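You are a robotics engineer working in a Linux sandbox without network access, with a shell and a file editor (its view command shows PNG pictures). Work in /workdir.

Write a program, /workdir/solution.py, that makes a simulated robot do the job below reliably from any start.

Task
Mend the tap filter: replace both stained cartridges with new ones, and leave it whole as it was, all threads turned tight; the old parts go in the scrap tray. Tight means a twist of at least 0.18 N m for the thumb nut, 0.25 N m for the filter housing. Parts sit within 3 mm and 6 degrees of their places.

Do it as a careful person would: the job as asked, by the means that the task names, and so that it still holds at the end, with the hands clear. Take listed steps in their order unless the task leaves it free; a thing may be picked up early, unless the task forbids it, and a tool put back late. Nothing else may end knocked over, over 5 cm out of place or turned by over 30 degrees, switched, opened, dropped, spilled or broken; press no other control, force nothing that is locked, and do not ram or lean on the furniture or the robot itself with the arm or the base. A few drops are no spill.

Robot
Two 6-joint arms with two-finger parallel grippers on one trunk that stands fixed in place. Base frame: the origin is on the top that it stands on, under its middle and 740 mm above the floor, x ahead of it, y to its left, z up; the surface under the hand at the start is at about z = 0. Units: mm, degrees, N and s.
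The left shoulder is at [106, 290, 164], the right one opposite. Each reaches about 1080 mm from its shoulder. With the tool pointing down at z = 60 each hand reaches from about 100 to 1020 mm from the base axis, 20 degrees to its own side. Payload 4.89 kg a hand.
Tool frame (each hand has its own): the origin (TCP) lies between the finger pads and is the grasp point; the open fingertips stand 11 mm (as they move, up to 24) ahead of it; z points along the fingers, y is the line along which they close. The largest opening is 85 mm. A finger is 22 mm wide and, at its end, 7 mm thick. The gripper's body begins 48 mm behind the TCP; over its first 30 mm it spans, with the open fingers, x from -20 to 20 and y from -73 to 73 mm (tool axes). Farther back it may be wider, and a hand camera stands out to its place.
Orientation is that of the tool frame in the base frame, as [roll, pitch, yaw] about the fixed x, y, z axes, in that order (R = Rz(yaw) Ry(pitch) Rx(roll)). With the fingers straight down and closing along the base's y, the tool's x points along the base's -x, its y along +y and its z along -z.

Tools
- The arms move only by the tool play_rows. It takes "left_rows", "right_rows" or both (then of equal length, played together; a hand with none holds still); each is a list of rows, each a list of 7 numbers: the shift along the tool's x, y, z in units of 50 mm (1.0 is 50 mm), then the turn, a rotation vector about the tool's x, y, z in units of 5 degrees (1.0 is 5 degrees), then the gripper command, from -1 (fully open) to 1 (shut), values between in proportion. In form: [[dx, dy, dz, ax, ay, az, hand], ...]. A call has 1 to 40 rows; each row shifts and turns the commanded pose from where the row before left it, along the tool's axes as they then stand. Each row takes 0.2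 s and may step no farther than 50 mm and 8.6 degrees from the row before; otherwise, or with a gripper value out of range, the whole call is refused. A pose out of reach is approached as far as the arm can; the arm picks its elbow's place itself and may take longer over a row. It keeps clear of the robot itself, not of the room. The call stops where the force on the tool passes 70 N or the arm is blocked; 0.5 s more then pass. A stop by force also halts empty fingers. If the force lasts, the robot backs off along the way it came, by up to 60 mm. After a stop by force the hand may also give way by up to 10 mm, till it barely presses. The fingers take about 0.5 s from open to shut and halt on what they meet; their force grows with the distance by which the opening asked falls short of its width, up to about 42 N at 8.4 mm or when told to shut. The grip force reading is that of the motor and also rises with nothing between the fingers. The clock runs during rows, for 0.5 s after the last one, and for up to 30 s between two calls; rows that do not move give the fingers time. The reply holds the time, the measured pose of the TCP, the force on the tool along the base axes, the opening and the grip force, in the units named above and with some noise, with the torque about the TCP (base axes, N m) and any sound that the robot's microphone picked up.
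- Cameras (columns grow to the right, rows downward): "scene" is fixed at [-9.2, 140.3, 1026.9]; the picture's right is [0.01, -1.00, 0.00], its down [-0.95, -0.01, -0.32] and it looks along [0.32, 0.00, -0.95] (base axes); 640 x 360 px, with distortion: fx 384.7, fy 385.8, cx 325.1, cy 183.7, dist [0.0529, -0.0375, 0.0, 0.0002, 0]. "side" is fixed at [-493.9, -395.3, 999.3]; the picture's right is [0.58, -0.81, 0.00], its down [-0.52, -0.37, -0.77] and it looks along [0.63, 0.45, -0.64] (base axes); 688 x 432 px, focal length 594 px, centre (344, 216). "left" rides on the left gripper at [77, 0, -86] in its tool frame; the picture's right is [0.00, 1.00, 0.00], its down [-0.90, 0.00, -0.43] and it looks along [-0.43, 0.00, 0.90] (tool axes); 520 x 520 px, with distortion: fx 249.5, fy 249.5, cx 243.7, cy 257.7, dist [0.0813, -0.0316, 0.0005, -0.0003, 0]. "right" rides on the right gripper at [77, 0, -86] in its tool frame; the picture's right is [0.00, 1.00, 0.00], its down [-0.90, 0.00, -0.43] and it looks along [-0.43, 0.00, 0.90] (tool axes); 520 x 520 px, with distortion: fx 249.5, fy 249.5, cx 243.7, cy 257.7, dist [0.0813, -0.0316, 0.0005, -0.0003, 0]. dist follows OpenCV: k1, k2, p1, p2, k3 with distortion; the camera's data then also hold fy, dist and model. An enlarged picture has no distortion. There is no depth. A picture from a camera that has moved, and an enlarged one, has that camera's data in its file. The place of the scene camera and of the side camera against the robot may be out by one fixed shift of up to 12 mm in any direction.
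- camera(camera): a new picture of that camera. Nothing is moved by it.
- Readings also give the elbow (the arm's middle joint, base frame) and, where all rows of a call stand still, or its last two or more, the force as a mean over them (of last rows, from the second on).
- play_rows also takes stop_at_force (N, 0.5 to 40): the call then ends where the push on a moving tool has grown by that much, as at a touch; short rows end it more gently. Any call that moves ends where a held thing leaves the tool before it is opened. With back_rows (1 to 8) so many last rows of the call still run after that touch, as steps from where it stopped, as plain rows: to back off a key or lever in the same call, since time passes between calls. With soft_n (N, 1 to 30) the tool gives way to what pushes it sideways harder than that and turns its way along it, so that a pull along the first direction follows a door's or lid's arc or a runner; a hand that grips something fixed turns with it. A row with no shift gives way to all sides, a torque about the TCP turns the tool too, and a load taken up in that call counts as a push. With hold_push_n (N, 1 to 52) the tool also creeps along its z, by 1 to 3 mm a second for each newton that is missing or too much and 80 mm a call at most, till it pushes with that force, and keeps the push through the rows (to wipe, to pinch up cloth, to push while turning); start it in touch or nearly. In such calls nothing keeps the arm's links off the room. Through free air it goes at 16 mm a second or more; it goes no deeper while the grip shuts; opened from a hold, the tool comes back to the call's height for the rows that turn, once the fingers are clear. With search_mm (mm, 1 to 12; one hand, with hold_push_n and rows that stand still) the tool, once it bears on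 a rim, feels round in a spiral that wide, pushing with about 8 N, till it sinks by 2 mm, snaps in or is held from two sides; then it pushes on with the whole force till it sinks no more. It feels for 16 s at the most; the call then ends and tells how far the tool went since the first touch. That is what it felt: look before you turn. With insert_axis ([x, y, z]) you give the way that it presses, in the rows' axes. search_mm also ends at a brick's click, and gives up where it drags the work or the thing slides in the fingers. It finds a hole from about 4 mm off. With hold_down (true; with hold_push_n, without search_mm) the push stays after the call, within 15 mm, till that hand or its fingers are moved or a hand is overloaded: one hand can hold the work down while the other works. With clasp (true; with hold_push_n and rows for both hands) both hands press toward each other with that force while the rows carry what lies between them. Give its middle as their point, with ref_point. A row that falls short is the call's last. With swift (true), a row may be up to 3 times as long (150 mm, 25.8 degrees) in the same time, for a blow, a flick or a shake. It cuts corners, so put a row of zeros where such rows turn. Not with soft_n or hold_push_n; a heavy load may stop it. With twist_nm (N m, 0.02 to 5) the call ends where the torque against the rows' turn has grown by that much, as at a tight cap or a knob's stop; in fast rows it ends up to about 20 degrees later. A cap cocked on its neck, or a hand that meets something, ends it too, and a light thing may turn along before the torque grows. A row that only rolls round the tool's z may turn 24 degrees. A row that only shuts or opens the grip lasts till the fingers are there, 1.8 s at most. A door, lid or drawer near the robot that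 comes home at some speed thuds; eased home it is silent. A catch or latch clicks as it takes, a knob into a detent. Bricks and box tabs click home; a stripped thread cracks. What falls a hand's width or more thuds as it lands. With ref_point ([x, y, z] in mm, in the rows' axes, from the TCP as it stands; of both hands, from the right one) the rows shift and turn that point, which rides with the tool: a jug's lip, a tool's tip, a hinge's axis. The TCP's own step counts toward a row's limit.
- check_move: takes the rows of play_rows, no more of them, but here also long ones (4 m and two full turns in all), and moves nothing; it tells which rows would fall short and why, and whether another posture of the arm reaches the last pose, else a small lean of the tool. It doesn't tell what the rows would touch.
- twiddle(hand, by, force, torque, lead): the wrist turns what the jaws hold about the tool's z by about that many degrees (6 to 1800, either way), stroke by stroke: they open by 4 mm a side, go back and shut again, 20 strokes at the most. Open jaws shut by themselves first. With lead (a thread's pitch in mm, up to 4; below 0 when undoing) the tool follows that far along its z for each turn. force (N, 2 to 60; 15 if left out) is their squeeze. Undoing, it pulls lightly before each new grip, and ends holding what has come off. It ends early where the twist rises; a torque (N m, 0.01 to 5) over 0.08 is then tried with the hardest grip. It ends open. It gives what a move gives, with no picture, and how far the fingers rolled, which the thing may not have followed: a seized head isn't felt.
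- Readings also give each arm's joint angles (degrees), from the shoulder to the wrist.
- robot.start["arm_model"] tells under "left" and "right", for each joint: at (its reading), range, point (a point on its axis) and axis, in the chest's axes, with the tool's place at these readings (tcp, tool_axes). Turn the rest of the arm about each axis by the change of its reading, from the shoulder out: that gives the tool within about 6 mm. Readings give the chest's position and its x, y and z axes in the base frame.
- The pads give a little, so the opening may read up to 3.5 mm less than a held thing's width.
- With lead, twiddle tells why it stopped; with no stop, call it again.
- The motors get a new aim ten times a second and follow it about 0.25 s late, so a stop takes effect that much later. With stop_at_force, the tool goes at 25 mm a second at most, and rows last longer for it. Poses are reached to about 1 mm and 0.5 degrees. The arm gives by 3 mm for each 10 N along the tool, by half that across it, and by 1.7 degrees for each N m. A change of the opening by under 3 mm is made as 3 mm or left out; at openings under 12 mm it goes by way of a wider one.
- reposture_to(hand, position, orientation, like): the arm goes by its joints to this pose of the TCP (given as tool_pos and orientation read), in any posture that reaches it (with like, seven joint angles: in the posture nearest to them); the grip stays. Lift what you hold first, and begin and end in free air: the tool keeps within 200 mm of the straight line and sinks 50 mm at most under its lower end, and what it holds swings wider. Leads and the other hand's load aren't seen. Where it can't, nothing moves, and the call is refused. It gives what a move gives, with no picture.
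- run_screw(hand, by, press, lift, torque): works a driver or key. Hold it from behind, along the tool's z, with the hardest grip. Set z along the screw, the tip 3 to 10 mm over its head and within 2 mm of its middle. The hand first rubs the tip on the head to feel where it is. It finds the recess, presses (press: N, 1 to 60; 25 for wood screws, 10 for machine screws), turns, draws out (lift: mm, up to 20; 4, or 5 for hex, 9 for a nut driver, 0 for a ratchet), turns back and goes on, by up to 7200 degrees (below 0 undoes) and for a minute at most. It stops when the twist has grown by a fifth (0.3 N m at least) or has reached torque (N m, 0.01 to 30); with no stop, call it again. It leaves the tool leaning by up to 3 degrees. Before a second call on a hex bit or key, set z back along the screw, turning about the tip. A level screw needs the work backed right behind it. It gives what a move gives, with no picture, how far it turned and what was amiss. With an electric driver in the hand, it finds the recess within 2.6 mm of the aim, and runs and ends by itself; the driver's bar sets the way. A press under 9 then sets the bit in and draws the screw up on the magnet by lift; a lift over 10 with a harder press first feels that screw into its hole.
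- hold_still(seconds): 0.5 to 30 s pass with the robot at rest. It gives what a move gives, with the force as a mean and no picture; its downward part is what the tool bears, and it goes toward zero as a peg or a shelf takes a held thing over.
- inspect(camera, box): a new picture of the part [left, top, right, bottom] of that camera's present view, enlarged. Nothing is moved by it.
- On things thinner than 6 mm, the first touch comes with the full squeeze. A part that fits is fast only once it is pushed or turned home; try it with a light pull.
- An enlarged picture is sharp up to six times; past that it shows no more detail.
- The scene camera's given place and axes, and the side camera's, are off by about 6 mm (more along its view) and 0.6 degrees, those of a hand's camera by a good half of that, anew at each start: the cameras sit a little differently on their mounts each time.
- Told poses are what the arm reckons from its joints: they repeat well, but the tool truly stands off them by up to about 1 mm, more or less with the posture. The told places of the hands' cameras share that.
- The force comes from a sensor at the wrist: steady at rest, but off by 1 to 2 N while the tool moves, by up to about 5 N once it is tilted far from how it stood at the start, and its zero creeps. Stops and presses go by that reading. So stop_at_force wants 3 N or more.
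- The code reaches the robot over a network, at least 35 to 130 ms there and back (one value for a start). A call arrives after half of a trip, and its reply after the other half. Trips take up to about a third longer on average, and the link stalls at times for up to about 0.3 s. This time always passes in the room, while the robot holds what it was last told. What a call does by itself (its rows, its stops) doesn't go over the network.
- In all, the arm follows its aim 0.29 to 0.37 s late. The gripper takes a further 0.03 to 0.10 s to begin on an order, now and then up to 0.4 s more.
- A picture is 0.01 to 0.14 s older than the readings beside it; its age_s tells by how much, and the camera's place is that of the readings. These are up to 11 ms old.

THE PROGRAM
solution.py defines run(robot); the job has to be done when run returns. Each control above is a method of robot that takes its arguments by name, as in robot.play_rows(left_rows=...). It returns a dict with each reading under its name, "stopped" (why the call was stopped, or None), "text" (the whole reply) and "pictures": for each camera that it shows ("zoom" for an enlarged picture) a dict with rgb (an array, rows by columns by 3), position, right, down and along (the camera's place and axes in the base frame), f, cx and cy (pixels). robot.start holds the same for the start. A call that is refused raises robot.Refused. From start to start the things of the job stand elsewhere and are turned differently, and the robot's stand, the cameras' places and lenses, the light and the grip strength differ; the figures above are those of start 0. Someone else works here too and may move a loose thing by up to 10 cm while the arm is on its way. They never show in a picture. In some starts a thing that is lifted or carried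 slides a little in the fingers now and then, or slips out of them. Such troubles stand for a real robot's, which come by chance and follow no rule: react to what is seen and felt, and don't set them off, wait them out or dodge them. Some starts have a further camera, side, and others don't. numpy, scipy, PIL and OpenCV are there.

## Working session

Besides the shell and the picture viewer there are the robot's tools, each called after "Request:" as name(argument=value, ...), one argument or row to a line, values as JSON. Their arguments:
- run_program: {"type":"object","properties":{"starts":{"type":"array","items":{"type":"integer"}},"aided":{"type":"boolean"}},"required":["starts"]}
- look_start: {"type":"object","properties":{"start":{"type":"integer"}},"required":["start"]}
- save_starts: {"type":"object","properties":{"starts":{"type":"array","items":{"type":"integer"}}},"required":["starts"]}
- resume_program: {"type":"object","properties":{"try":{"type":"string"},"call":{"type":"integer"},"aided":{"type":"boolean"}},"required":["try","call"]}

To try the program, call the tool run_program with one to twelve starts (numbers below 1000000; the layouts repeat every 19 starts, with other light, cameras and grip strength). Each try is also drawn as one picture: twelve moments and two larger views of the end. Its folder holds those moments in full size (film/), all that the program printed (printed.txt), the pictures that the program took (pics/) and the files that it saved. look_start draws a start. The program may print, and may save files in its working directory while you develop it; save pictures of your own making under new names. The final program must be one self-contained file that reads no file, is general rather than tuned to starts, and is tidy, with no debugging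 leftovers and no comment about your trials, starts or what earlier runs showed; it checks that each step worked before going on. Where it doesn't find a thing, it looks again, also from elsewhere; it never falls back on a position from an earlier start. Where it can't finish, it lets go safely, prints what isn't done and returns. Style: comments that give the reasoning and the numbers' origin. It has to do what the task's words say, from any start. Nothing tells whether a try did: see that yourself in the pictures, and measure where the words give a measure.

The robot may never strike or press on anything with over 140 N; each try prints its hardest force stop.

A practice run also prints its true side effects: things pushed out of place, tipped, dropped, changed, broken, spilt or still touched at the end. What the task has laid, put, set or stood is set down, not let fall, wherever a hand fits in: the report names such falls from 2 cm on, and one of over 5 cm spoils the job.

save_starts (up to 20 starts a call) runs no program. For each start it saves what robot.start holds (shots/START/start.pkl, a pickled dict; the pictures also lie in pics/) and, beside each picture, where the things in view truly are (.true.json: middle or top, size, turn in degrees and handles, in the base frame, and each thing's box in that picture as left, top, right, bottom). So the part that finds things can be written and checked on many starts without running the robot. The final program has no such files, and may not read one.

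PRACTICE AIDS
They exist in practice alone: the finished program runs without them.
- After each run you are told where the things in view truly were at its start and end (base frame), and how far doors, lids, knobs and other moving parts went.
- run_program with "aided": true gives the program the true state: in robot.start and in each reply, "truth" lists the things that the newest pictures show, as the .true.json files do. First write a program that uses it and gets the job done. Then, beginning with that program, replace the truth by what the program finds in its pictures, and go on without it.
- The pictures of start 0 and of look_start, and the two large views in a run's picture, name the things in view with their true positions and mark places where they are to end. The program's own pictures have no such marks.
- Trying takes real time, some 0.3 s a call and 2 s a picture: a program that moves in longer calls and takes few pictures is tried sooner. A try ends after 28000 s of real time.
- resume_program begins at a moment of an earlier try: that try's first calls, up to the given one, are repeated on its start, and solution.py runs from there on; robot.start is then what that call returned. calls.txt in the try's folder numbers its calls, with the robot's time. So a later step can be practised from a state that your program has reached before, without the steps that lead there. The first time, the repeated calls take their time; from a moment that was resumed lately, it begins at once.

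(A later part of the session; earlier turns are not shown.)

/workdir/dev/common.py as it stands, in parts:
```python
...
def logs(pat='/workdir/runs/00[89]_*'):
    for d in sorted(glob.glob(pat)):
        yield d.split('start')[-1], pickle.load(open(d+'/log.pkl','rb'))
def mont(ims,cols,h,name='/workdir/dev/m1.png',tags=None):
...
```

```bash
cd /workdir && ls . src dev runs | head -80 && cat src/a_head.py src/b_view.py src/b2_fit.py
```

```text
.:
dev
pics
runs
shots
solution.py
src
start0

dev:
collect.py
common.py
e0.py
e1.py
m1.png
m2.png
mont.py
mounts.pkl
sol.py
t1.py
t2.py
t3.py
xlib.py

runs:
002_start0
003_start0
004_start0
005_start0
006_start0
007_start0
008_start1
009_start10
009_start12
009_start14
009_start17
009_start2
009_start4
009_start5
009_start7
009_start8
009_start9

src:
a_head.py
b2_fit.py
b_view.py
c_motion.py
"""Mend the tap filter: open it, swap the two stained cartridges, close it tight.

Lengths are in mm, angles in degrees, forces in N and twists in N m, all in the
robot's base frame unless a comment says otherwise.
"""
from collections import namedtuple

import cv2
import numpy as np
from scipy.optimize import least_squares, minimize
from scipy.spatial import cKDTree
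from scipy.spatial.transform import Rotation

# ---------------------------------------------------------------------------
# The filter and the things around it. Sizes are measured on the parts;
# heights count from the table top.
# ---------------------------------------------------------------------------

# radius, height: of the whole part. width: where the fingers hold it.
# tips: height of the fingertips over the part's foot in that hold.
Shape = namedtuple("Shape", "radius height width tips")
CARTRIDGE = Shape(21.0, 17.0, 42.0, 3.5)    # tips stay off the cartridge below
SHAPES = {
    "new": CARTRIDGE, "stained": CARTRIDGE, "carbon": CARTRIDGE, "resin": CARTRIDGE,
    "nut": Shape(20.0, 15.0, 30.0, 4.8),      # by the knob, just over the flange
    "housing": Shape(28.5, 104.5, 57.0, 85.0),  # by the fluted cap
}

SEAT_Z = 50.0       # the lowest cartridge rests here
STUD_TOP_Z = 127.0  # end of the threaded stud on the centre rod
LEVELS = 4          # cartridges on the rod

# foot: height of the part's foot when tight. turns: from first bite to tight.
Thread = namedtuple("Thread", "foot pitch turns twist")
THREADS = {"nut": Thread(118.0, 1.25, 6.0, 0.32), "housing": Thread(40.0, 2.0, 3.0, 0.45)}
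CAP_TOP_Z = THREADS["housing"].foot + SHAPES["housing"].height

TRAY_HALF = np.array([75.0, 55.0])
TRAY_HEIGHT, TRAY_FLOOR = 28.0, 4.0
# The leaflet is a folded card: its printed face leans back from its front edge.
LEAFLET_WIDTH, LEAFLET_HEIGHT, LEAFLET_DEPTH, LEAFLET_LEAN = 420.0, 265.0, 193.0, 135.0

UP = np.array([0.0, 0.0, 1.0])


class Trouble(Exception):
    """A step did not work; it may be tried again after a new look."""


def heading(angle):
    """Level unit vector at this angle from the base's x."""
    return np.array([np.cos(np.radians(angle)), np.sin(np.radians(angle)), 0.0])


def bearing(v):
    return float(np.degrees(np.arctan2(v[1], v[0])))


def wrap(angle):
    return (angle + 180.0) % 360.0 - 180.0


def at(xy, z):
    return np.array([xy[0], xy[1], z], float)


def apart(a, b):
    """Distance as seen from above."""
    return float(np.hypot(a[0] - b[0], a[1] - b[1]))


def turned(vector):
    """Rotation matrix of a rotation vector in degrees."""
    return Rotation.from_rotvec(vector, degrees=True).as_matrix()


# ---------------------------------------------------------------------------
# Seeing
# ---------------------------------------------------------------------------

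class View:
    """A picture and its camera; mount corrects the camera's told place and axes."""

    def __init__(self, picture, mount=np.zeros(6)):
        self.rgb = picture["rgb"].astype(np.float32)
        told = np.column_stack([picture[k] for k in ("right", "down", "along")])
        self.position = picture["position"] + told @ mount[:3]
        self.axes = told @ turned(mount[3:])
        self.focal = np.array([picture["f"], picture.get("fy", picture["f"])])
        self.centre = np.array([picture["cx"], picture["cy"]])
        self.dist = picture.get("dist", np.zeros(5))

    def pixels(self, points):
        q = (np.asarray(points) - self.position) @ self.axes
        depth = np.maximum(q[..., 2], 1.0)
        x, y = q[..., 0] / depth, q[..., 1] / depth
        k1, k2, p1, p2, k3 = self.dist
        r2 = np.minimum(x * x + y * y, 2.5)  # past the corners the polynomial folds back
        gain = 1 + r2 * (k1 + r2 * (k2 + r2 * k3))
        u = x * gain + 2 * p1 * x * y + p2 * (r2 + 2 * x * x)
        v = y * gain + 2 * p2 * x * y + p1 * (r2 + 2 * y * y)
        return np.clip(np.stack([u, v], -1) * self.focal + self.centre, -9000, 9000)

    def scale(self, points):
        """Pixels to the mm at these points."""
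        return self.focal[0] / np.maximum((points - self.position) @ self.axes[:, 2], 1.0)

    def sample(self, points, image=None):
        """The picture (or a map of its size) at a 2-D array of points; 0 outside it."""
        return cv2.remap(self.rgb if image is None else image,
                         self.pixels(points).astype(np.float32), None, cv2.INTER_LINEAR)


def circle(centre, radius, count=48):
    angle = np.linspace(0, 2 * np.pi, count, endpoint=False)
    return centre + radius * np.column_stack([np.cos(angle), np.sin(angle), 0 * angle])


# The circular edges by which an upright part is measured: radius, height over its
# foot, number of flutes, and whether only the side that faces the camera shows.
Rim = namedtuple("Rim", "radius z flutes near_side")
CARTRIDGE_RIMS = [Rim(20.8, 16.8, 0, False), Rim(7.2, 16.8, 0, False), Rim(21.0, 0.5, 0, True)]
RIMS = {
    "nut": [Rim(14.8, 14.8, 12, False), Rim(4.2, 15.0, 0, False), Rim(20.0, 0.5, 0, True)],
    "housing": [Rim(27.8, 104.2, 24, False)],
}


def rim_points(view, kind, foot, held):
    """Points on a part's visible rims: outward direction, radius, height, flutes."""
    angles, rims = [], []
    toward = np.radians(bearing(view.position - foot))
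    for rim in RIMS.get(kind, CARTRIDGE_RIMS):
        angle = np.linspace(0, 2 * np.pi, int(24 + 4 * rim.radius), endpoint=False)
        facing = np.cos(angle - toward)
        if rim.near_side:
            keep = facing * apart(view.position, foot) > rim.radius + 18.0
        else:
            keep = np.ones(len(angle), bool)
        if held:  # the fingers hide what is next to them
            sideways = np.cos(angle - np.radians(bearing(view.axes[:, 0]))) * rim.radius
            keep &= np.abs(sideways) < SHAPES[kind].width / 2 - 2.5
        angles += list(angle[keep])
        rims += [rim[:3]] * int(keep.sum())
    angles = np.array(angles)
    return (np.column_stack([np.cos(angles), np.sin(angles), 0 * angles]), *np.array(rims).T)


def fit_rims(view, kind, foot, ways, reach, held=False):
    """Shift an upright part until its rims lie on the picture's edges.

    It may move by up to reach from foot along each of the directions in ways.
    Gives its foot and the share of its rims that lies on an edge.
    """
    ways = np.array(ways, float)
    out, radius, z, flutes = rim_points(view, kind, foot, held)
    model = out * radius[:, None] + UP * z[:, None]
    per_mm = float(view.scale(foot + UP * SHAPES[kind].height))
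    tone = np.log(view.rgb + 20.0)  # so that edges on the black cartridge count too

    # Coarsely: the shift, in steps of 1 mm, with most contrast across the rims.
    soft = cv2.GaussianBlur(tone, (0, 0), max(0.8, 0.35 * per_mm))
    ticks = np.arange(-reach, reach + 0.5)
    shifts = np.stack(np.meshgrid(*[ticks] * len(ways)), -1).reshape(-1, len(ways))
    points = foot + (shifts @ ways)[:, None] + model
    step = view.sample(points + out, soft) - view.sample(points - out, soft)
    shift = shifts[np.tanh(np.linalg.norm(step, axis=-1) / 0.3).mean(1).argmax()]

    # Finely: the sharpest edge next to each rim point, then least squares. Flutes
    # are a ripple on the radius, whose two phases are fitted along.
    sharp = cv2.GaussianBlur(tone, (0, 0), max(0.8, 0.2 * per_mm))
    guess = np.r_[shift, 0.0, 0.0]
    for span in (2.2, 1.5):
        offsets = np.arange(-span, span + 0.01, 0.1)
        centre = foot + guess[:-2] @ ways
        lines = (centre + model)[:, None] + out[:, None] * offsets[:, None]
        nudge = 0.25 * out[:, None]
        slope = np.linalg.norm(
            view.sample(lines + nudge, sharp) - view.sample(lines - nudge, sharp), axis=-1)
        best = slope.argmax(1)
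        weight = np.tanh(slope.max(1) / 0.08) * (best > 0) * (best < len(offsets) - 1)
        rays = lines[np.arange(len(best)), best] - view.position

        def misfit(g):
            middle = foot + g[:-2] @ ways
            length = (middle[2] + z - view.position[2]) / rays[:, 2]
            dx, dy, _ = (view.position + rays * length[:, None] - middle).T
            phase = flutes * np.arctan2(dy, dx)
            ripple = (flutes > 0) * (g[-2] * np.cos(phase) + g[-1] * np.sin(phase))
            return np.hypot(dx, dy) - radius - ripple

        guess = least_squares(lambda g: weight * misfit(g), guess,
                              loss="soft_l1", f_scale=0.25).x
    fit_rims.dbg = misfit(guess), radius, z, weight, guess  # DEV
    return foot + guess[:-2] @ ways, float(np.mean(weight * (np.abs(misfit(guess)) < 0.6)))


LEVEL = np.eye(3)[:2]


def calibrate(pictures, centres, cap):
    """The hand camera's mount and the cap's middle, from pictures of the cap.

    centres holds the pixel of the cap's middle in each picture; its height, in cap,
    is known by touch. The mount is held near its told place by the stated scatter.
    """
    cameras = [dict(picture, rgb=picture["rgb"][:1, :1]) for picture in pictures]

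    def misfit(g):
        point, errors = at(g[6:], cap[2]), [g[:3] / 3.5, g[3:6] / 0.35]
        for camera, centre in zip(cameras, centres):
            view = View(camera, g[:6])
            errors.append((view.pixels(point) - centre) / view.scale(point) / 0.2)
        return np.concatenate(errors)

    fit = least_squares(misfit, np.r_[np.zeros(6), cap[:2]], loss="soft_l1", f_scale=2.0)
    return fit.x[:6], at(fit.x[6:], cap[2]), 0.2 * float(np.sqrt(np.mean(fit.fun[6:] ** 2)))
```

```bash
cd /workdir && cat src/c_motion.py dev/collect.py dev/common.py dev/t3.py
```

```text
# ---------------------------------------------------------------------------
# Moving
# ---------------------------------------------------------------------------

ROLL_LIMIT = 165.0  # the last joint ends at 175
PALM = 48.0         # the gripper's body begins this far behind the TCP


def tip_reach(opening):
    """How far the fingertips stand ahead of the TCP: they swing on 57 mm links,
    from 11 mm when open to 24 mm when nearly shut."""
    return np.sqrt(57.15 ** 2 - (opening / 2 - 6.5) ** 2) - 33.1


class Pose(namedtuple("Pose", "p yaw tilt")):
    """A tool pose whose fingers close along a level line.

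    yaw is the bearing of the camera's side of the hand; it is not wrapped, so it
    also tells which way round the wrist gets there. tilt leans the hand from
    upright so that the camera rises.
    """

    @property
    def axes(self):
        h, t = heading(self.yaw), np.radians(self.tilt)
        x, z = np.cos(t) * h + np.sin(t) * UP, np.sin(t) * h - np.cos(t) * UP
        return np.column_stack([x, [h[1], -h[0], 0.0], z])

    def at_height(self, z):
        return self._replace(p=at(self.p, z))

    def raised(self, dz):
        return self.at_height(self.p[2] + dz)

    def toward(self, other, share):
        return Pose(*(a + (b - a) * share for a, b in zip(self, other)))


def steps(start, end, mm, degrees, eased=False):
    """Poses from start (left out) to end, no farther apart than mm and degrees."""
    turn = np.hypot(end.yaw - start.yaw, end.tilt - start.tilt)
    count = max(1, int(np.ceil(max(np.linalg.norm(end.p - start.p) / mm, turn / degrees))))
    speeds = [0.25, 0.6] + [1.0] * (count - 1) + [0.6, 0.25] if eased else [1.0] * count
    return [start.toward(end, share) for share in np.cumsum(speeds) / np.sum(speeds)]


def beads(a, b, radius):
    """Overlapping balls (x, y, z, radius) that stand for a rod from a to b."""
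    count = int(np.linalg.norm(b - a) / (0.7 * radius)) + 2
    return np.column_stack([np.linspace(a, b, count), np.full(count, radius)])


def gripper_balls(opening):
    """Balls, in tool axes, that cover the fingers, the knuckles and the camera."""
    half, tip = opening / 2, tip_reach(opening)
    finger = [(x, half + r - 1, tip - back, r)
              for x in (-7, 0, 7) for back, r in ((4, 5), (13, 6), (23, 8))]
    finger += [(0, half + 11, tip - 40, 17), (0, 0.6 * half + 25, tip - 60, 21),
               (0, 51, -66, 24), (0, 20, -72, 27)]
    finger = np.array(finger, float)
    camera = [(84, 0, -100, 30), (55, 0, -115, 22)]
    return np.vstack([finger, finger * [1, -1, 1, 1], camera])


class Hand:
    """One arm: its commanded pose, its latest readings and its shape."""

    def __init__(self, robot, name):
        self.robot, self.name, self.reply = robot, name, robot.start
        self.side = 1.0 if name == "left" else -1.0
        self.base = (np.array(robot.start["arm_model"][name]["point"][0])
                     + robot.start["chest position"])
        self.opening = 85.0          # as commanded
        self.load = None             # the Hold on what it carries
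        self.mount = np.zeros(6)     # the camera's shift and turn from its told place
        self.resync()

    def read(self, what):
        return np.array(self.reply[f"{self.name}_{what}"], float)

    @property
    def position(self):
        return self.read("tool_pos")

    @property
    def axes(self):
        return Rotation.from_euler("xyz", self.read("orientation"), degrees=True).as_matrix()

    @property
    def width(self):
        return float(self.read("grip_width"))

    def resync(self):
        """Take the measured pose for the commanded one, as the robot does at a stop."""
        self.sent = self.position, self.axes
        yaw = bearing(self.axes[:, 1]) + 90.0
        tilt = np.degrees(np.arctan2(self.axes[2, 0], -self.axes[2, 2]))
        self.aim = self.pose(self.position, yaw, tilt if abs(tilt) > 4.0 else 0.0)

    # The arm's shape. Link lengths are those of robot.start["arm_model"].

    def joints(self, pose):
        """Elbow, the three wrist joints and the direction of the shoulder's
        offset; None where the arm cannot take the pose."""
        z = pose.axes[:, 2]
        wrist3 = pose.p - 242.0 * z
        out = apart(wrist3, self.base)
        if out < 150.0:
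            return None
        swing = bearing(wrist3 - self.base) + self.side * np.degrees(np.arcsin(134.0 / out))
        inward = heading(swing - 90.0 * self.side)
        link = self.side * np.cross(inward, z)
        wrist2 = wrist3 - 100.0 * link / np.linalg.norm(link)
        wrist1 = wrist2 - 127.0 * inward
        chord = wrist1 - 7.0 * inward - self.base
        length = np.linalg.norm(chord)
        if not 100.0 < length < 805.0:
            return None
        along = (425.0 ** 2 - 392.0 ** 2 + length ** 2) / (2 * length)
        across = self.side * np.cross(inward, chord) * np.sqrt(425.0 ** 2 - along ** 2)
        elbow = self.base + 7.0 * inward + (chord * along + across) / length
        return elbow, wrist1, wrist2, wrist3, inward

    def neutral_yaw(self, xy):
        """The yaw of an upright hand at xy with its last joint at mid range."""
        out = max(apart(xy, self.base), 150.0)
        swing = wrap(bearing(at(xy, 0) - self.base) + 60.0 * self.side) - 60.0 * self.side
        return swing + self.side * np.degrees(np.arcsin(134.0 / out)) + 180.0

    def pose(self, p, yaw, tilt=0.0):
        """That pose, with its yaw unwrapped into the last joint's range."""
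        neutral = self.neutral_yaw(p - 242.0 * Pose(p, yaw, tilt).axes[:, 2])
        return Pose(np.array(p, float), neutral + wrap(yaw - neutral), tilt)

    def roll(self, pose):
        return pose.yaw - self.neutral_yaw(pose.p - 242.0 * pose.axes[:, 2])

    def balls(self, pose, opening):
        """Balls that cover the arm and hand in that pose; None if out of range."""
        joints = self.joints(pose)
        if joints is None or abs(self.roll(pose)) > ROLL_LIMIT + 5.0:
            return None
        elbow, wrist1, wrist2, wrist3, inward = joints
        axes = pose.axes
        hand = gripper_balls(opening)
        hand[:, :3] = pose.p + hand[:, :3] @ axes.T
        return np.vstack([
            hand,
            beads(pose.p - 115.0 * axes[:, 2], wrist3, 46.0),
            beads(wrist3, wrist2, 62.0), beads(wrist2, wrist1, 62.0),
            beads(wrist1, elbow, 55.0),
            beads(elbow + 131.0 * inward, self.base + 138.0 * inward, 70.0)])

    # Rows.

    def rows(self, poses):
        p, axes = self.sent
        command = float(np.clip(1.0 - self.opening / 42.5, -1.0, 1.0))
        rows = []
        for pose in poses:
            shift = axes.T @ (pose.p - p) / 50.0
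            turn = Rotation.from_matrix(axes.T @ pose.axes).as_rotvec(degrees=True) / 5.0
            rows.append([*np.round(shift, 6).tolist(), *np.round(turn, 6).tolist(), command])
            p, axes = pose.p, pose.axes
        return rows

    def can_follow(self, corners):
        """Whether the robot reckons that the arm gets along this way."""
        poses = [pose for a, b in zip([self.aim] + corners, corners)
                 for pose in steps(a, b, 300.0, 60.0)]
        try:
            reply = self.robot.check_move(**{f"{self.name}_rows": self.rows(poses)})
        except self.robot.Refused:
            return False
        return "every row is in reach" in reply["text"]

    def play(self, poses, **guard):
        """Play one row a pose. True if the guard (a touch or a twist) ended it."""
        for first in range(0, len(poses), 40):
            part, start = poses[first:first + 40], self.aim
            self.reply = self.robot.play_rows(**{f"{self.name}_rows": self.rows(part)}, **guard)
            stopped = self.reply["stopped"]
            if stopped:
                self.resync()
                way = part[-1].p - start.p
                if "row's line" in stopped and start[1:] == part[-1][1:] and way.any():
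                    self.aim = start.toward(part[-1], (self.position - start.p) @ way / (way @ way))
                    self.sent = self.aim.p, self.aim.axes
                if guard and "as was asked" in stopped:
                    return True
                raise Trouble(stopped)
            self.aim = part[-1]
            self.sent = self.aim.p, self.aim.axes
        return False

    def move(self, *corners):
        """Go through free air and come to rest; slow ends keep the corners sharp."""
        poses = [self.aim]
        for corner in corners:
            if np.linalg.norm(corner.p - poses[-1].p) > 0.05 or corner[1:] != poses[-1][1:]:
                poses += steps(poses[-1], corner, 36.0 if self.load else 48.0, 8.3, eased=True)
        self.play(poses + [corners[-1]])
        if np.linalg.norm(self.position - self.aim.p) > 6.0:
            self.resync()
            raise Trouble(f"the {self.name} hand fell short of its aim")

    def feel(self, pose, force, speed=25.0):
        """Go straight to pose at speed (mm/s). True if it met that force on the way."""
        return self.play(steps(self.aim, pose, 0.2 * speed, 2.0), stop_at_force=force)

    def spin(self, yaw, rise=0.0, speed=115.0, **guard):
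        """Roll the upright hand to yaw at speed (degrees/s), rising as it goes."""
        end = self.aim.raised(rise)._replace(yaw=yaw)
        return self.play([self.aim] + steps(self.aim, end, 1.0, 0.2 * speed), **guard)

    def grip(self, opening):
        self.opening = opening
        self.play([self.aim] * 2)

    def push(self):
        """The upward force on the tool, as a mean at rest."""
        self.play([self.aim] * 3)
        return float(self.read("mean force")[2])


import pickle,builtins
_f=open('out.txt','w')
def print(*a): builtins.print(*a,file=_f,flush=True)
LOG=[]
def cyl(xy,r,z0,z1,sp=5.):
    pts=[]
    for z in np.arange(z1,z0,-2*sp):
        a=np.arange(0,2*np.pi,sp/r); pts.append(np.column_stack([xy[0]+r*np.cos(a),xy[1]+r*np.sin(a),np.full(len(a),z)]))
    return np.vstack(pts)
def run(robot):
    try: run2(robot)
    except Trouble as e: print('TROUBLE',e)
    finally: pickle.dump(LOG,open('log.pkl','wb'))
def run2(robot):
    h=Hand(robot,'right'); l=Hand(robot,'left')
    T=lambda n,r=None:[o for o in (r or h.reply)['truth'] if o['name']==n]
    c=T('filter housing')[0]['centre']; z0=T('filter housing')[0]['foot_top_z'][0]-40.
    NAME=dict(new='sediment cartridge',stained='stained cartridge',carbon='carbon cartridge',resin='resin cartridge',nut='thumb nut',housing='filter housing')
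    def snap(tag,p=None,r=0):
        if p is None: rep=robot.camera(camera='right'); pic=rep['pictures']['right']
        else:
            q=(np.atleast_2d(p)-h.position)@h.axes-[77,0,-86]
            d=q@[-0.43,0,0.903]; u=243.7+249.5*q[:,1]/d; v=257.7+249.5*(q@[-0.903,0,-0.43])/d; s=249.5*r/d
            rep=robot.inspect(camera='right',box=[int(min(u-s)),int(min(v-s)),int(max(u+s)),int(max(v+s))]); pic=rep['pictures']['zoom']
        LOG.append(dict(tag=tag,pic=pic,truth=rep['truth'],p=h.position,R=h.axes,w=h.width,z0=z0))
        return rep
    def rel(kind,tag,rep=None):
        os=T(NAME[kind],rep)
        if not os: print('  ',tag,kind,'unseen',h.width); return
        o=min(os,key=lambda o:np.linalg.norm(o['centre']-h.position))
        print('  ',tag,kind,h.reply['time'],np.round((o['centre']-h.position)@h.axes,1),o['tilt'],h.width,h.read('finger_force'))
    def inhand(kind,tag):
        s=SHAPES[kind]; foot=h.position-UP*(tip_reach(s.width)+s.tips)
        rel(kind,tag,snap(f'hand {kind} {tag}',[foot,foot+UP*s.height],s.radius+14))
    def P(xy,z,roll=0): return Pose(at(xy,z0+z),h.neutral_yaw(xy)+roll,0.)
    l.move(l.aim.at_height(420),l.pose(np.array([480,480,420.]),180))
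    h.move(h.aim.at_height(420),P(c,420),P(c,330)); snap('wide')
    rep=robot.camera(camera='scene'); LOG.append(dict(tag='scene',pic=rep['pictures']['scene'],truth=rep['truth'],z0=z0,poses=(tuple(l.aim),tuple(h.aim))))
    for roll,z in ((-135,190),(-45,190),(45,190),(135,190),(135,290),(15,290),(-105,290)):
        h.move(h.aim.at_height(z0+z)); h.spin(h.neutral_yaw(c)+roll); h.move(h.aim)
        snap('cal',at(c,z0+144),42)
        if z>200: snap('wide')
    h.spin(h.neutral_yaw(c)); h.opening=0; h.move(P(c,144.5+24+8)); h.feel(P(c,160),4,8); print('touch',h.position[2]-z0-144.5,z0)
    h.move(P(c,185))
    tray=T('scrap')[0]; busy=[(c,75),(tray['top'],95),((0,0),110),((60,-420),240),((106,290),120)]+[(o['centre'],25) for o in T('sediment cartridge')]
    for L in T('leaflet'): busy+=[(L['centre']+heading(L['yaw'])*t,140) for t in range(-180,181,60)]
    def spot():
        g=[(x,y) for x in range(120,460,10) for y in range(-300,300,10) if all(apart((x,y),b)>r+55 for b,r in busy)]
        s=min(g,key=lambda p:apart(p,c)); busy.append((s,35)); return s
    parked={}
    def best_roll(xy):
        obs=[c]+([parked['housing']] if 'housing' in parked and apart(parked['housing'],xy)>5 else [])+[(30,0),(106,290)]
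        return max(range(-150,151,30),key=lambda r:min(130,min(apart(at(xy,0)+85*heading(h.neutral_yaw(xy)+r),o) for o in obs))-abs(r)*.05)
    def put(kind,xy,hold,floor=0,roll=None):
        s=SHAPES[kind]; roll=best_roll(xy) if roll is None else roll
        h.move(P(xy,140+hold,roll)); snap('wide held '+kind); inhand(kind,'carried')
        h.move(P(xy,floor+hold+20,roll)); h.feel(P(xy,floor+hold-5,roll),4,12); rel(kind,'down')
        h.grip(s.width+16); h.load=None; h.move(P(xy,s.height+65,roll)); snap('wide'); snap('table '+kind,[at(xy,z0),at(xy,z0+s.height)],s.radius+16); h.move(P(xy,185,roll))
    def lost(kind,e):
        print('LOST',kind,h.reply['time'],e,[x for x in h.reply['text'].split('\n') if 'sound' in x or 'heard' in x]); h.load=None
        h.move(h.aim.at_height(300)); rep=snap('lost '+kind); print([(o['centre'],o['tilt']) for o in T(NAME[kind],rep)])
    for kind in ('housing','nut'):
        s,t=SHAPES[kind],THREADS[kind]; hold=s.tips+tip_reach(s.width); n=h.neutral_yaw(c)
        h.opening=s.width+14; h.move(P(c,190)); snap('rod '+kind,at(c,z0+t.foot+s.height),s.radius+16); h.move(P(c,t.foot+hold))
        for i in range(10):
            h.spin(n-160); h.grip(0); h.spin(n+160,t.pitch*320/360)
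            if (i+1)*320>t.turns*360+30:
                z=h.aim
                if not h.feel(z.raised(5),7,6): break
                h.move(z)
            h.grip(s.width+10)
        print(kind,'strokes',i+1); h.load=1
        try:
            inhand(kind,'gripped')
            h.feel(h.aim.at_height(z0+140+hold),12); inhand(kind,'lifted'); h.spin(n)
            xy=spot(); put(kind,xy,hold); parked[kind]=xy
        except Trouble as e: lost(kind,e)
    k=0
    for lev,kind in ((3,'resin'),(2,'stained'),(1,'carbon'),(0,'stained')):
        s=CARTRIDGE; foot=SEAT_Z+17*lev; hold=max(s.tips+tip_reach(42),83-foot)
        h.opening=56; h.move(P(c,185)); snap(f'rod {kind}',at(c,z0+foot+17),38)
        h.move(P(c,foot+hold+20))
        if h.feel(P(c,foot+hold),5): print('hit on way down',h.position[2]-z0)
        h.grip(0); h.load=1
        if abs(h.width-42)>4: print('bad width',h.width); h.grip(60); h.move(P(c,185)); continue
        try:
            inhand(kind,'gripped')
            h.feel(h.aim.at_height(z0+140+hold),12); inhand(kind,'lifted')
            if kind=='stained':
                tray=T('scrap')[0]; xy=tray['top']+heading(tray['yaw'])*(28-56*k); k+=1
                roll=min((wrap(tray['yaw']+a-h.neutral_yaw(xy)) for a in (0,180)),key=lambda r:abs(wrap(r-best_roll(xy)))+(abs(r)>160)*200)
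                put(kind,xy,hold,4,roll)
            else: xy=spot(); put(kind,xy,hold); parked[kind]=xy
        except Trouble as e: lost(kind,e)
    kind='new'
    for i in range(2):
        xy=T(NAME[kind],robot.start)[i]['centre']; roll=best_roll(xy); h.opening=60
        if not h.can_follow([P(xy,185,roll),P(xy,25,roll)]): print('unreachable',xy); continue
        for j in range(3):
            h.move(h.aim.at_height(z0+185),P(xy,185,roll),P(xy,82,roll)); snap('wide'); rep=snap('table new',at(xy,z0+10),38)
            n=min(T(NAME[kind],rep),key=lambda o:apart(o['centre'],xy))['centre']
            if apart(n,xy)<3: break
            print('MOVED',xy,n); xy=n; roll=best_roll(xy)
        h.feel(P(xy,25.7,roll),5); h.grip(0); h.load=1
        try:
            inhand(kind,'gripped'); h.move(P(xy,166,roll)); inhand(kind,'lifted'); h.move(P(c,166)); inhand(kind,'over'); put(kind,xy,25.7)
        except Trouble as e: lost(kind,e)
import pickle,json,glob,numpy as np
def truth(s):
    seen={}
    for f in glob.glob(f'/workdir/shots/{s}/pics/*.true.json'):
        for o in json.load(open(f))['things']:
            k=json.dumps({a:b for a,b in o.items() if a!='box'})
            seen[k]=o
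    return list(seen.values())
def start(s): return pickle.load(open(f'/workdir/shots/{s}/start.pkl','rb'))
import cv2
def logs(pat='/workdir/runs/00[89]_*'):
    for d in sorted(glob.glob(pat)):
        yield d.split('start')[-1], pickle.load(open(d+'/log.pkl','rb'))
def mont(ims,cols,h,name='/workdir/dev/m1.png',tags=None):
    out=[]
    for k,i in enumerate(ims):
        if i.ndim==2: i=np.dstack([i]*3)
        i=np.ascontiguousarray(np.clip(i,0,255).astype(np.uint8)[:,:,::-1]); f=h/max(i.shape[:2])
        i=cv2.resize(i,None,fx=f,fy=f,interpolation=cv2.INTER_AREA if f<1 else cv2.INTER_CUBIC)
        if tags: cv2.putText(i,str(tags[k]),(3,12),0,0.4,(0,255,255),1)
        out.append(i)
    H=max(i.shape[0] for i in out); W=max(i.shape[1] for i in out)
    out=[np.pad(i,((0,H-i.shape[0]),(0,W-i.shape[1]),(0,0))) for i in out]
    while len(out)%cols: out.append(out[0]*0)
    cv2.imwrite(name,np.vstack([np.hstack(out[i:i+cols]) for i in range(0,len(out),cols)]))
from sol import *
from common import *
from collections import defaultdict
import time
np.set_printoptions(precision=2,suppress=True,linewidth=170)
NAME=dict(new='sediment cartridge',stained='stained cartridge',carbon='carbon cartridge',resin='resin cartridge',nut='thumb nut',housing='filter housing')
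E=defaultdict(list); RES=defaultdict(list); M={}
for s,L in logs():
    C=[e for e in L if e['tag']=='cal']; z0=C[0]['z0']
    c=at([o for o in C[0]['truth'] if o['name']=='filter housing'][0]['centre'],z0+40)
    cs=[];q=[]
    for e in C:
        v=View(e['pic']); f,k=fit_rims(v,'housing',c,LEVEL,12); cs.append(v.pixels(f+UP*104.5)); q.append(k)
    m,cap,err=calibrate([e['pic'] for e in C],cs,c+UP*104.5); M[s]=m
    print(s,m,cap[:2]-c[:2],round(err,2),np.array(q))
    for e in L:
        t=e['tag'].split()
        if t[0] not in('hand','table','rod'): continue
        os=[o for o in e['truth'] if o['name']==NAME[t[1]]]
        if not os: continue
        o=min(os,key=lambda o:np.linalg.norm(o['centre']-e['p'])); ft=np.array(o['centre'])-UP*SHAPES[t[1]].height/2
        if apart(ft,e['p'])>5 or (t[0]=='hand' and e['w']<20): continue
        if t[0]=='table': ft[2]=z0+(4 if t[1]=='stained' else 0)
        if t[0]=='rod': ft[:2]=cap[:2]
        v=View(e['pic'],m)
        f,k=fit_rims(v,t[1],ft+[3,-2,0],LEVEL,7,t[0]=='hand')
        r,rad,z,w,g=fit_rims.dbg
        for R in set(rad): RES[t[0],t[1],R].append(np.median(r[rad==R]))
        f3,k3=fit_rims(v,t[1],f,np.eye(3),0,t[0]=='hand')
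        E[t[0],t[1]].append(np.r_[((f-ft)@e['R'])[:2],k,(f3-ft)@e['R']])
pickle.dump(M,open('mounts.pkl','wb'))
for k in sorted(E): a=np.array(E[k]); print(k,len(a),'mean',a.mean(0),'sd',a.std(0),'minq',round(a[:,2].min(),2), [(float(r[2]),round(float(np.mean(RES[r])),2)) for r in RES if r[:2]==k])
```

```bash
cd /workdir/dev && cat ../src/a_head.py ../src/b_view.py ../src/b2_fit.py ../src/c_motion.py > sol.py && python t3.py && cat > t4.py <<'EOF'
from sol import *
from common import *
M=pickle.load(open('mounts.pkl','rb'))
ims=[];tags=[]
for s,L in logs('/workdir/runs/009_start[45]'):
    C=[e for e in L if e['tag']=='cal']; z0=C[0]['z0']
    for e in C[:1]+C[4:5]+[e for e in L if e['tag'] in('rod nut','rod resin','table new','hand resin lifted')][:4]:
        ims.append(e['pic']['rgb']); tags.append(e['tag']+str(e['pic']['rgb'].shape))
mont(ims,4,420,tags=tags)
EOF
python t4.py
```

```text
1 [ 1.72 -0.97 -0.03  0.08  0.16  0.05] [-0.46  0.8 ] 0.11 [0.89 0.86 0.89 0.8  0.91 0.94 0.96]
10 [-0.24  1.72  3.91 -0.19 -0.04 -0.03] [-0.22 -0.73] 0.47 [0.22 0.53 0.36 0.52 0.91 0.95 0.92]
12 [ 1.12  0.89 -3.46  0.31  0.03 -0.  ] [-0.  -0.1] 0.22 [0.53 0.49 0.55 0.61 0.8  0.94 0.86]
14 [ 3.54 -1.09  1.88  0.04 -0.02 -0.06] [-0.06  0.06] 0.4 [0.32 0.59 0.36 0.41 0.51 0.92 0.86]
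17 [ 1.5   6.71 -4.64  0.26 -0.07 -0.05] [-0.04  0.65] 0.2 [0.44 0.47 0.47 0.5  0.7  0.65 0.66]
2 [ 0.81  4.85 -7.02  0.48 -0.13 -0.08] [ 0.12 -0.22] 0.33 [0.39 0.47 0.38 0.41 0.53 0.58 0.57]
4 [-1.36 -0.14 -2.8   0.23 -0.06 -0.01] [-0.13  0.52] 0.12 [0.94 0.81 0.92 0.84 0.91 0.94 0.91]
5 [-5.69 -2.4   5.99 -0.1  -0.14  0.02] [ 0.66 -0.26] 0.26 [0.63 0.5  0.77 0.78 0.43 0.53 0.29]
7 [-1.85  3.72 -7.04  0.43  0.1   0.07] [0.1  0.58] 0.23 [0.45 0.46 0.51 0.51 0.66 0.84 0.65]
8 [ 0.35 -3.58  1.18  0.1  -0.07 -0.02] [-0.89 -0.25] 0.26 [0.63 0.44 0.76 0.79 0.57 0.48 0.42]
9 [ 1.32  3.71 -7.7   0.48 -0.09 -0.07] [-0.44 -0.08] 0.14 [0.38 0.44 0.43 0.37 0.6  0.58 0.59]
('hand', 'carbon') 30 mean [-1.3  -0.03  0.61  0.23 -0.01 -2.61] sd [1.62 0.4  0.11 1.6  0.41 1.31] minq 0.4 [(20.8, 0.76), (21.0, 0.17), (7.2, -0.28)]
('hand', 'housing') 31 mean [-0.97  0.07  0.65 -0.11  0.03 -0.84] sd [1.57 0.5  0.17 2.07 0.39 1.52] minq 0.28 [(27.8, 0.19)]
('hand', 'new') 66 mean [-1.35  0.21  0.65  0.24  0.13 -2.46] sd [1.57 0.43 0.11 1.62 0.42 1.37] minq 0.37 [(20.8, 0.67), (21.0, 0.09), (7.2, -0.26)]
('hand', 'nut') 30 mean [-1.63  0.09  0.79 -1.13  0.09 -0.64] sd [1.31 0.4  0.09 1.49 0.4  1.34] minq 0.64 [(4.2, 0.2), (20.0, 0.46), (14.8, -0.23)]
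('hand', 'resin') 30 mean [-1.36  0.23  0.56  0.45  0.01 -2.7 ] sd [1.71 0.51 0.13 1.7  0.32 1.39] minq 0.31 [(20.8, 0.79), (21.0, 0.22), (7.2, -0.42)]
('hand', 'stained') 60 mean [-1.39  0.06  0.48  0.45 -0.02 -2.76] sd [1.5  0.45 0.1  1.53 0.38 1.25] minq 0.29 [(20.8, 0.77), (21.0, 0.0), (7.2, -0.36)]
('rod', 'carbon') 10 mean [-0.78 -0.3   0.54  0.34 -0.29 -3.38] sd [0.71 0.37 0.08 0.77 0.38 1.3 ] minq 0.4 [(20.8, 0.45), (21.0, 0.09), (7.2, -0.73)]
('rod', 'housing') 11 mean [-0.2  -0.09  0.76  0.64 -0.09 -1.5 ] sd [1.37 0.17 0.16 1.24 0.14 1.29] minq 0.43 [(27.8, 0.3)]
('rod', 'nut') 10 mean [-0.87  0.04  0.84 -0.74  0.02 -0.2 ] sd [1.09 0.2  0.04 1.14 0.19 1.44] minq 0.78 [(4.2, 0.13), (20.0, 0.18), (14.8, -0.23)]
('rod', 'resin') 10 mean [-0.95  0.08  0.48  0.89 -0.05 -3.8 ] sd [0.92 0.15 0.18 1.11 0.16 1.3 ] minq 0.21 [(20.8, 0.55), (21.0, 0.52), (7.2, -0.75)]
('rod', 'stained') 20 mean [-0.59 -0.2   0.6   0.77 -0.23 -3.94] sd [0.8  0.3  0.12 0.96 0.34 1.36] minq 0.41 [(20.8, 0.54), (21.0, -0.01), (7.2, -0.45)]
('table', 'carbon') 10 mean [-0.53  0.2   0.77  0.68  0.14 -2.96] sd [1.1  0.34 0.12 1.08 0.37 1.01] minq 0.61 [(20.8, 0.58), (21.0, 0.07), (7.2, -0.28)]
('table', 'housing') 10 mean [-0.1   0.02  0.78  0.85  0.04 -1.88] sd [1.11 0.51 0.19 1.25 0.49 1.06] minq 0.25 [(27.8, 0.33)]
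('table', 'new') 36 mean [-0.86  0.    0.82  0.31 -0.   -2.71] sd [1.21 0.41 0.13 1.29 0.41 1.09] minq 0.54 [(20.8, 0.51), (21.0, 0.01), (7.2, -0.41)]
('table', 'nut') 10 mean [-1.15 -0.15  0.84 -1.97 -0.16  1.83] sd [1.09 0.51 0.09 1.28 0.49 1.4 ] minq 0.71 [(4.2, 0.12), (20.0, 0.01), (14.8, -0.35)]
('table', 'resin') 10 mean [-1.08 -0.03  0.67  0.04  0.   -2.07] sd [1.28 0.48 0.08 1.26 0.49 1.05] minq 0.55 [(20.8, 0.45), (21.0, -0.48), (7.2, -0.39)]
('table', 'stained') 20 mean [-1.12 -0.18  0.66 -0.37 -0.15 -1.36] sd [1.19 0.45 0.09 1.35 0.45 1.15] minq 0.5 [(20.8, 0.33), (21.0, -0.54), (7.2, -0.44)]
```

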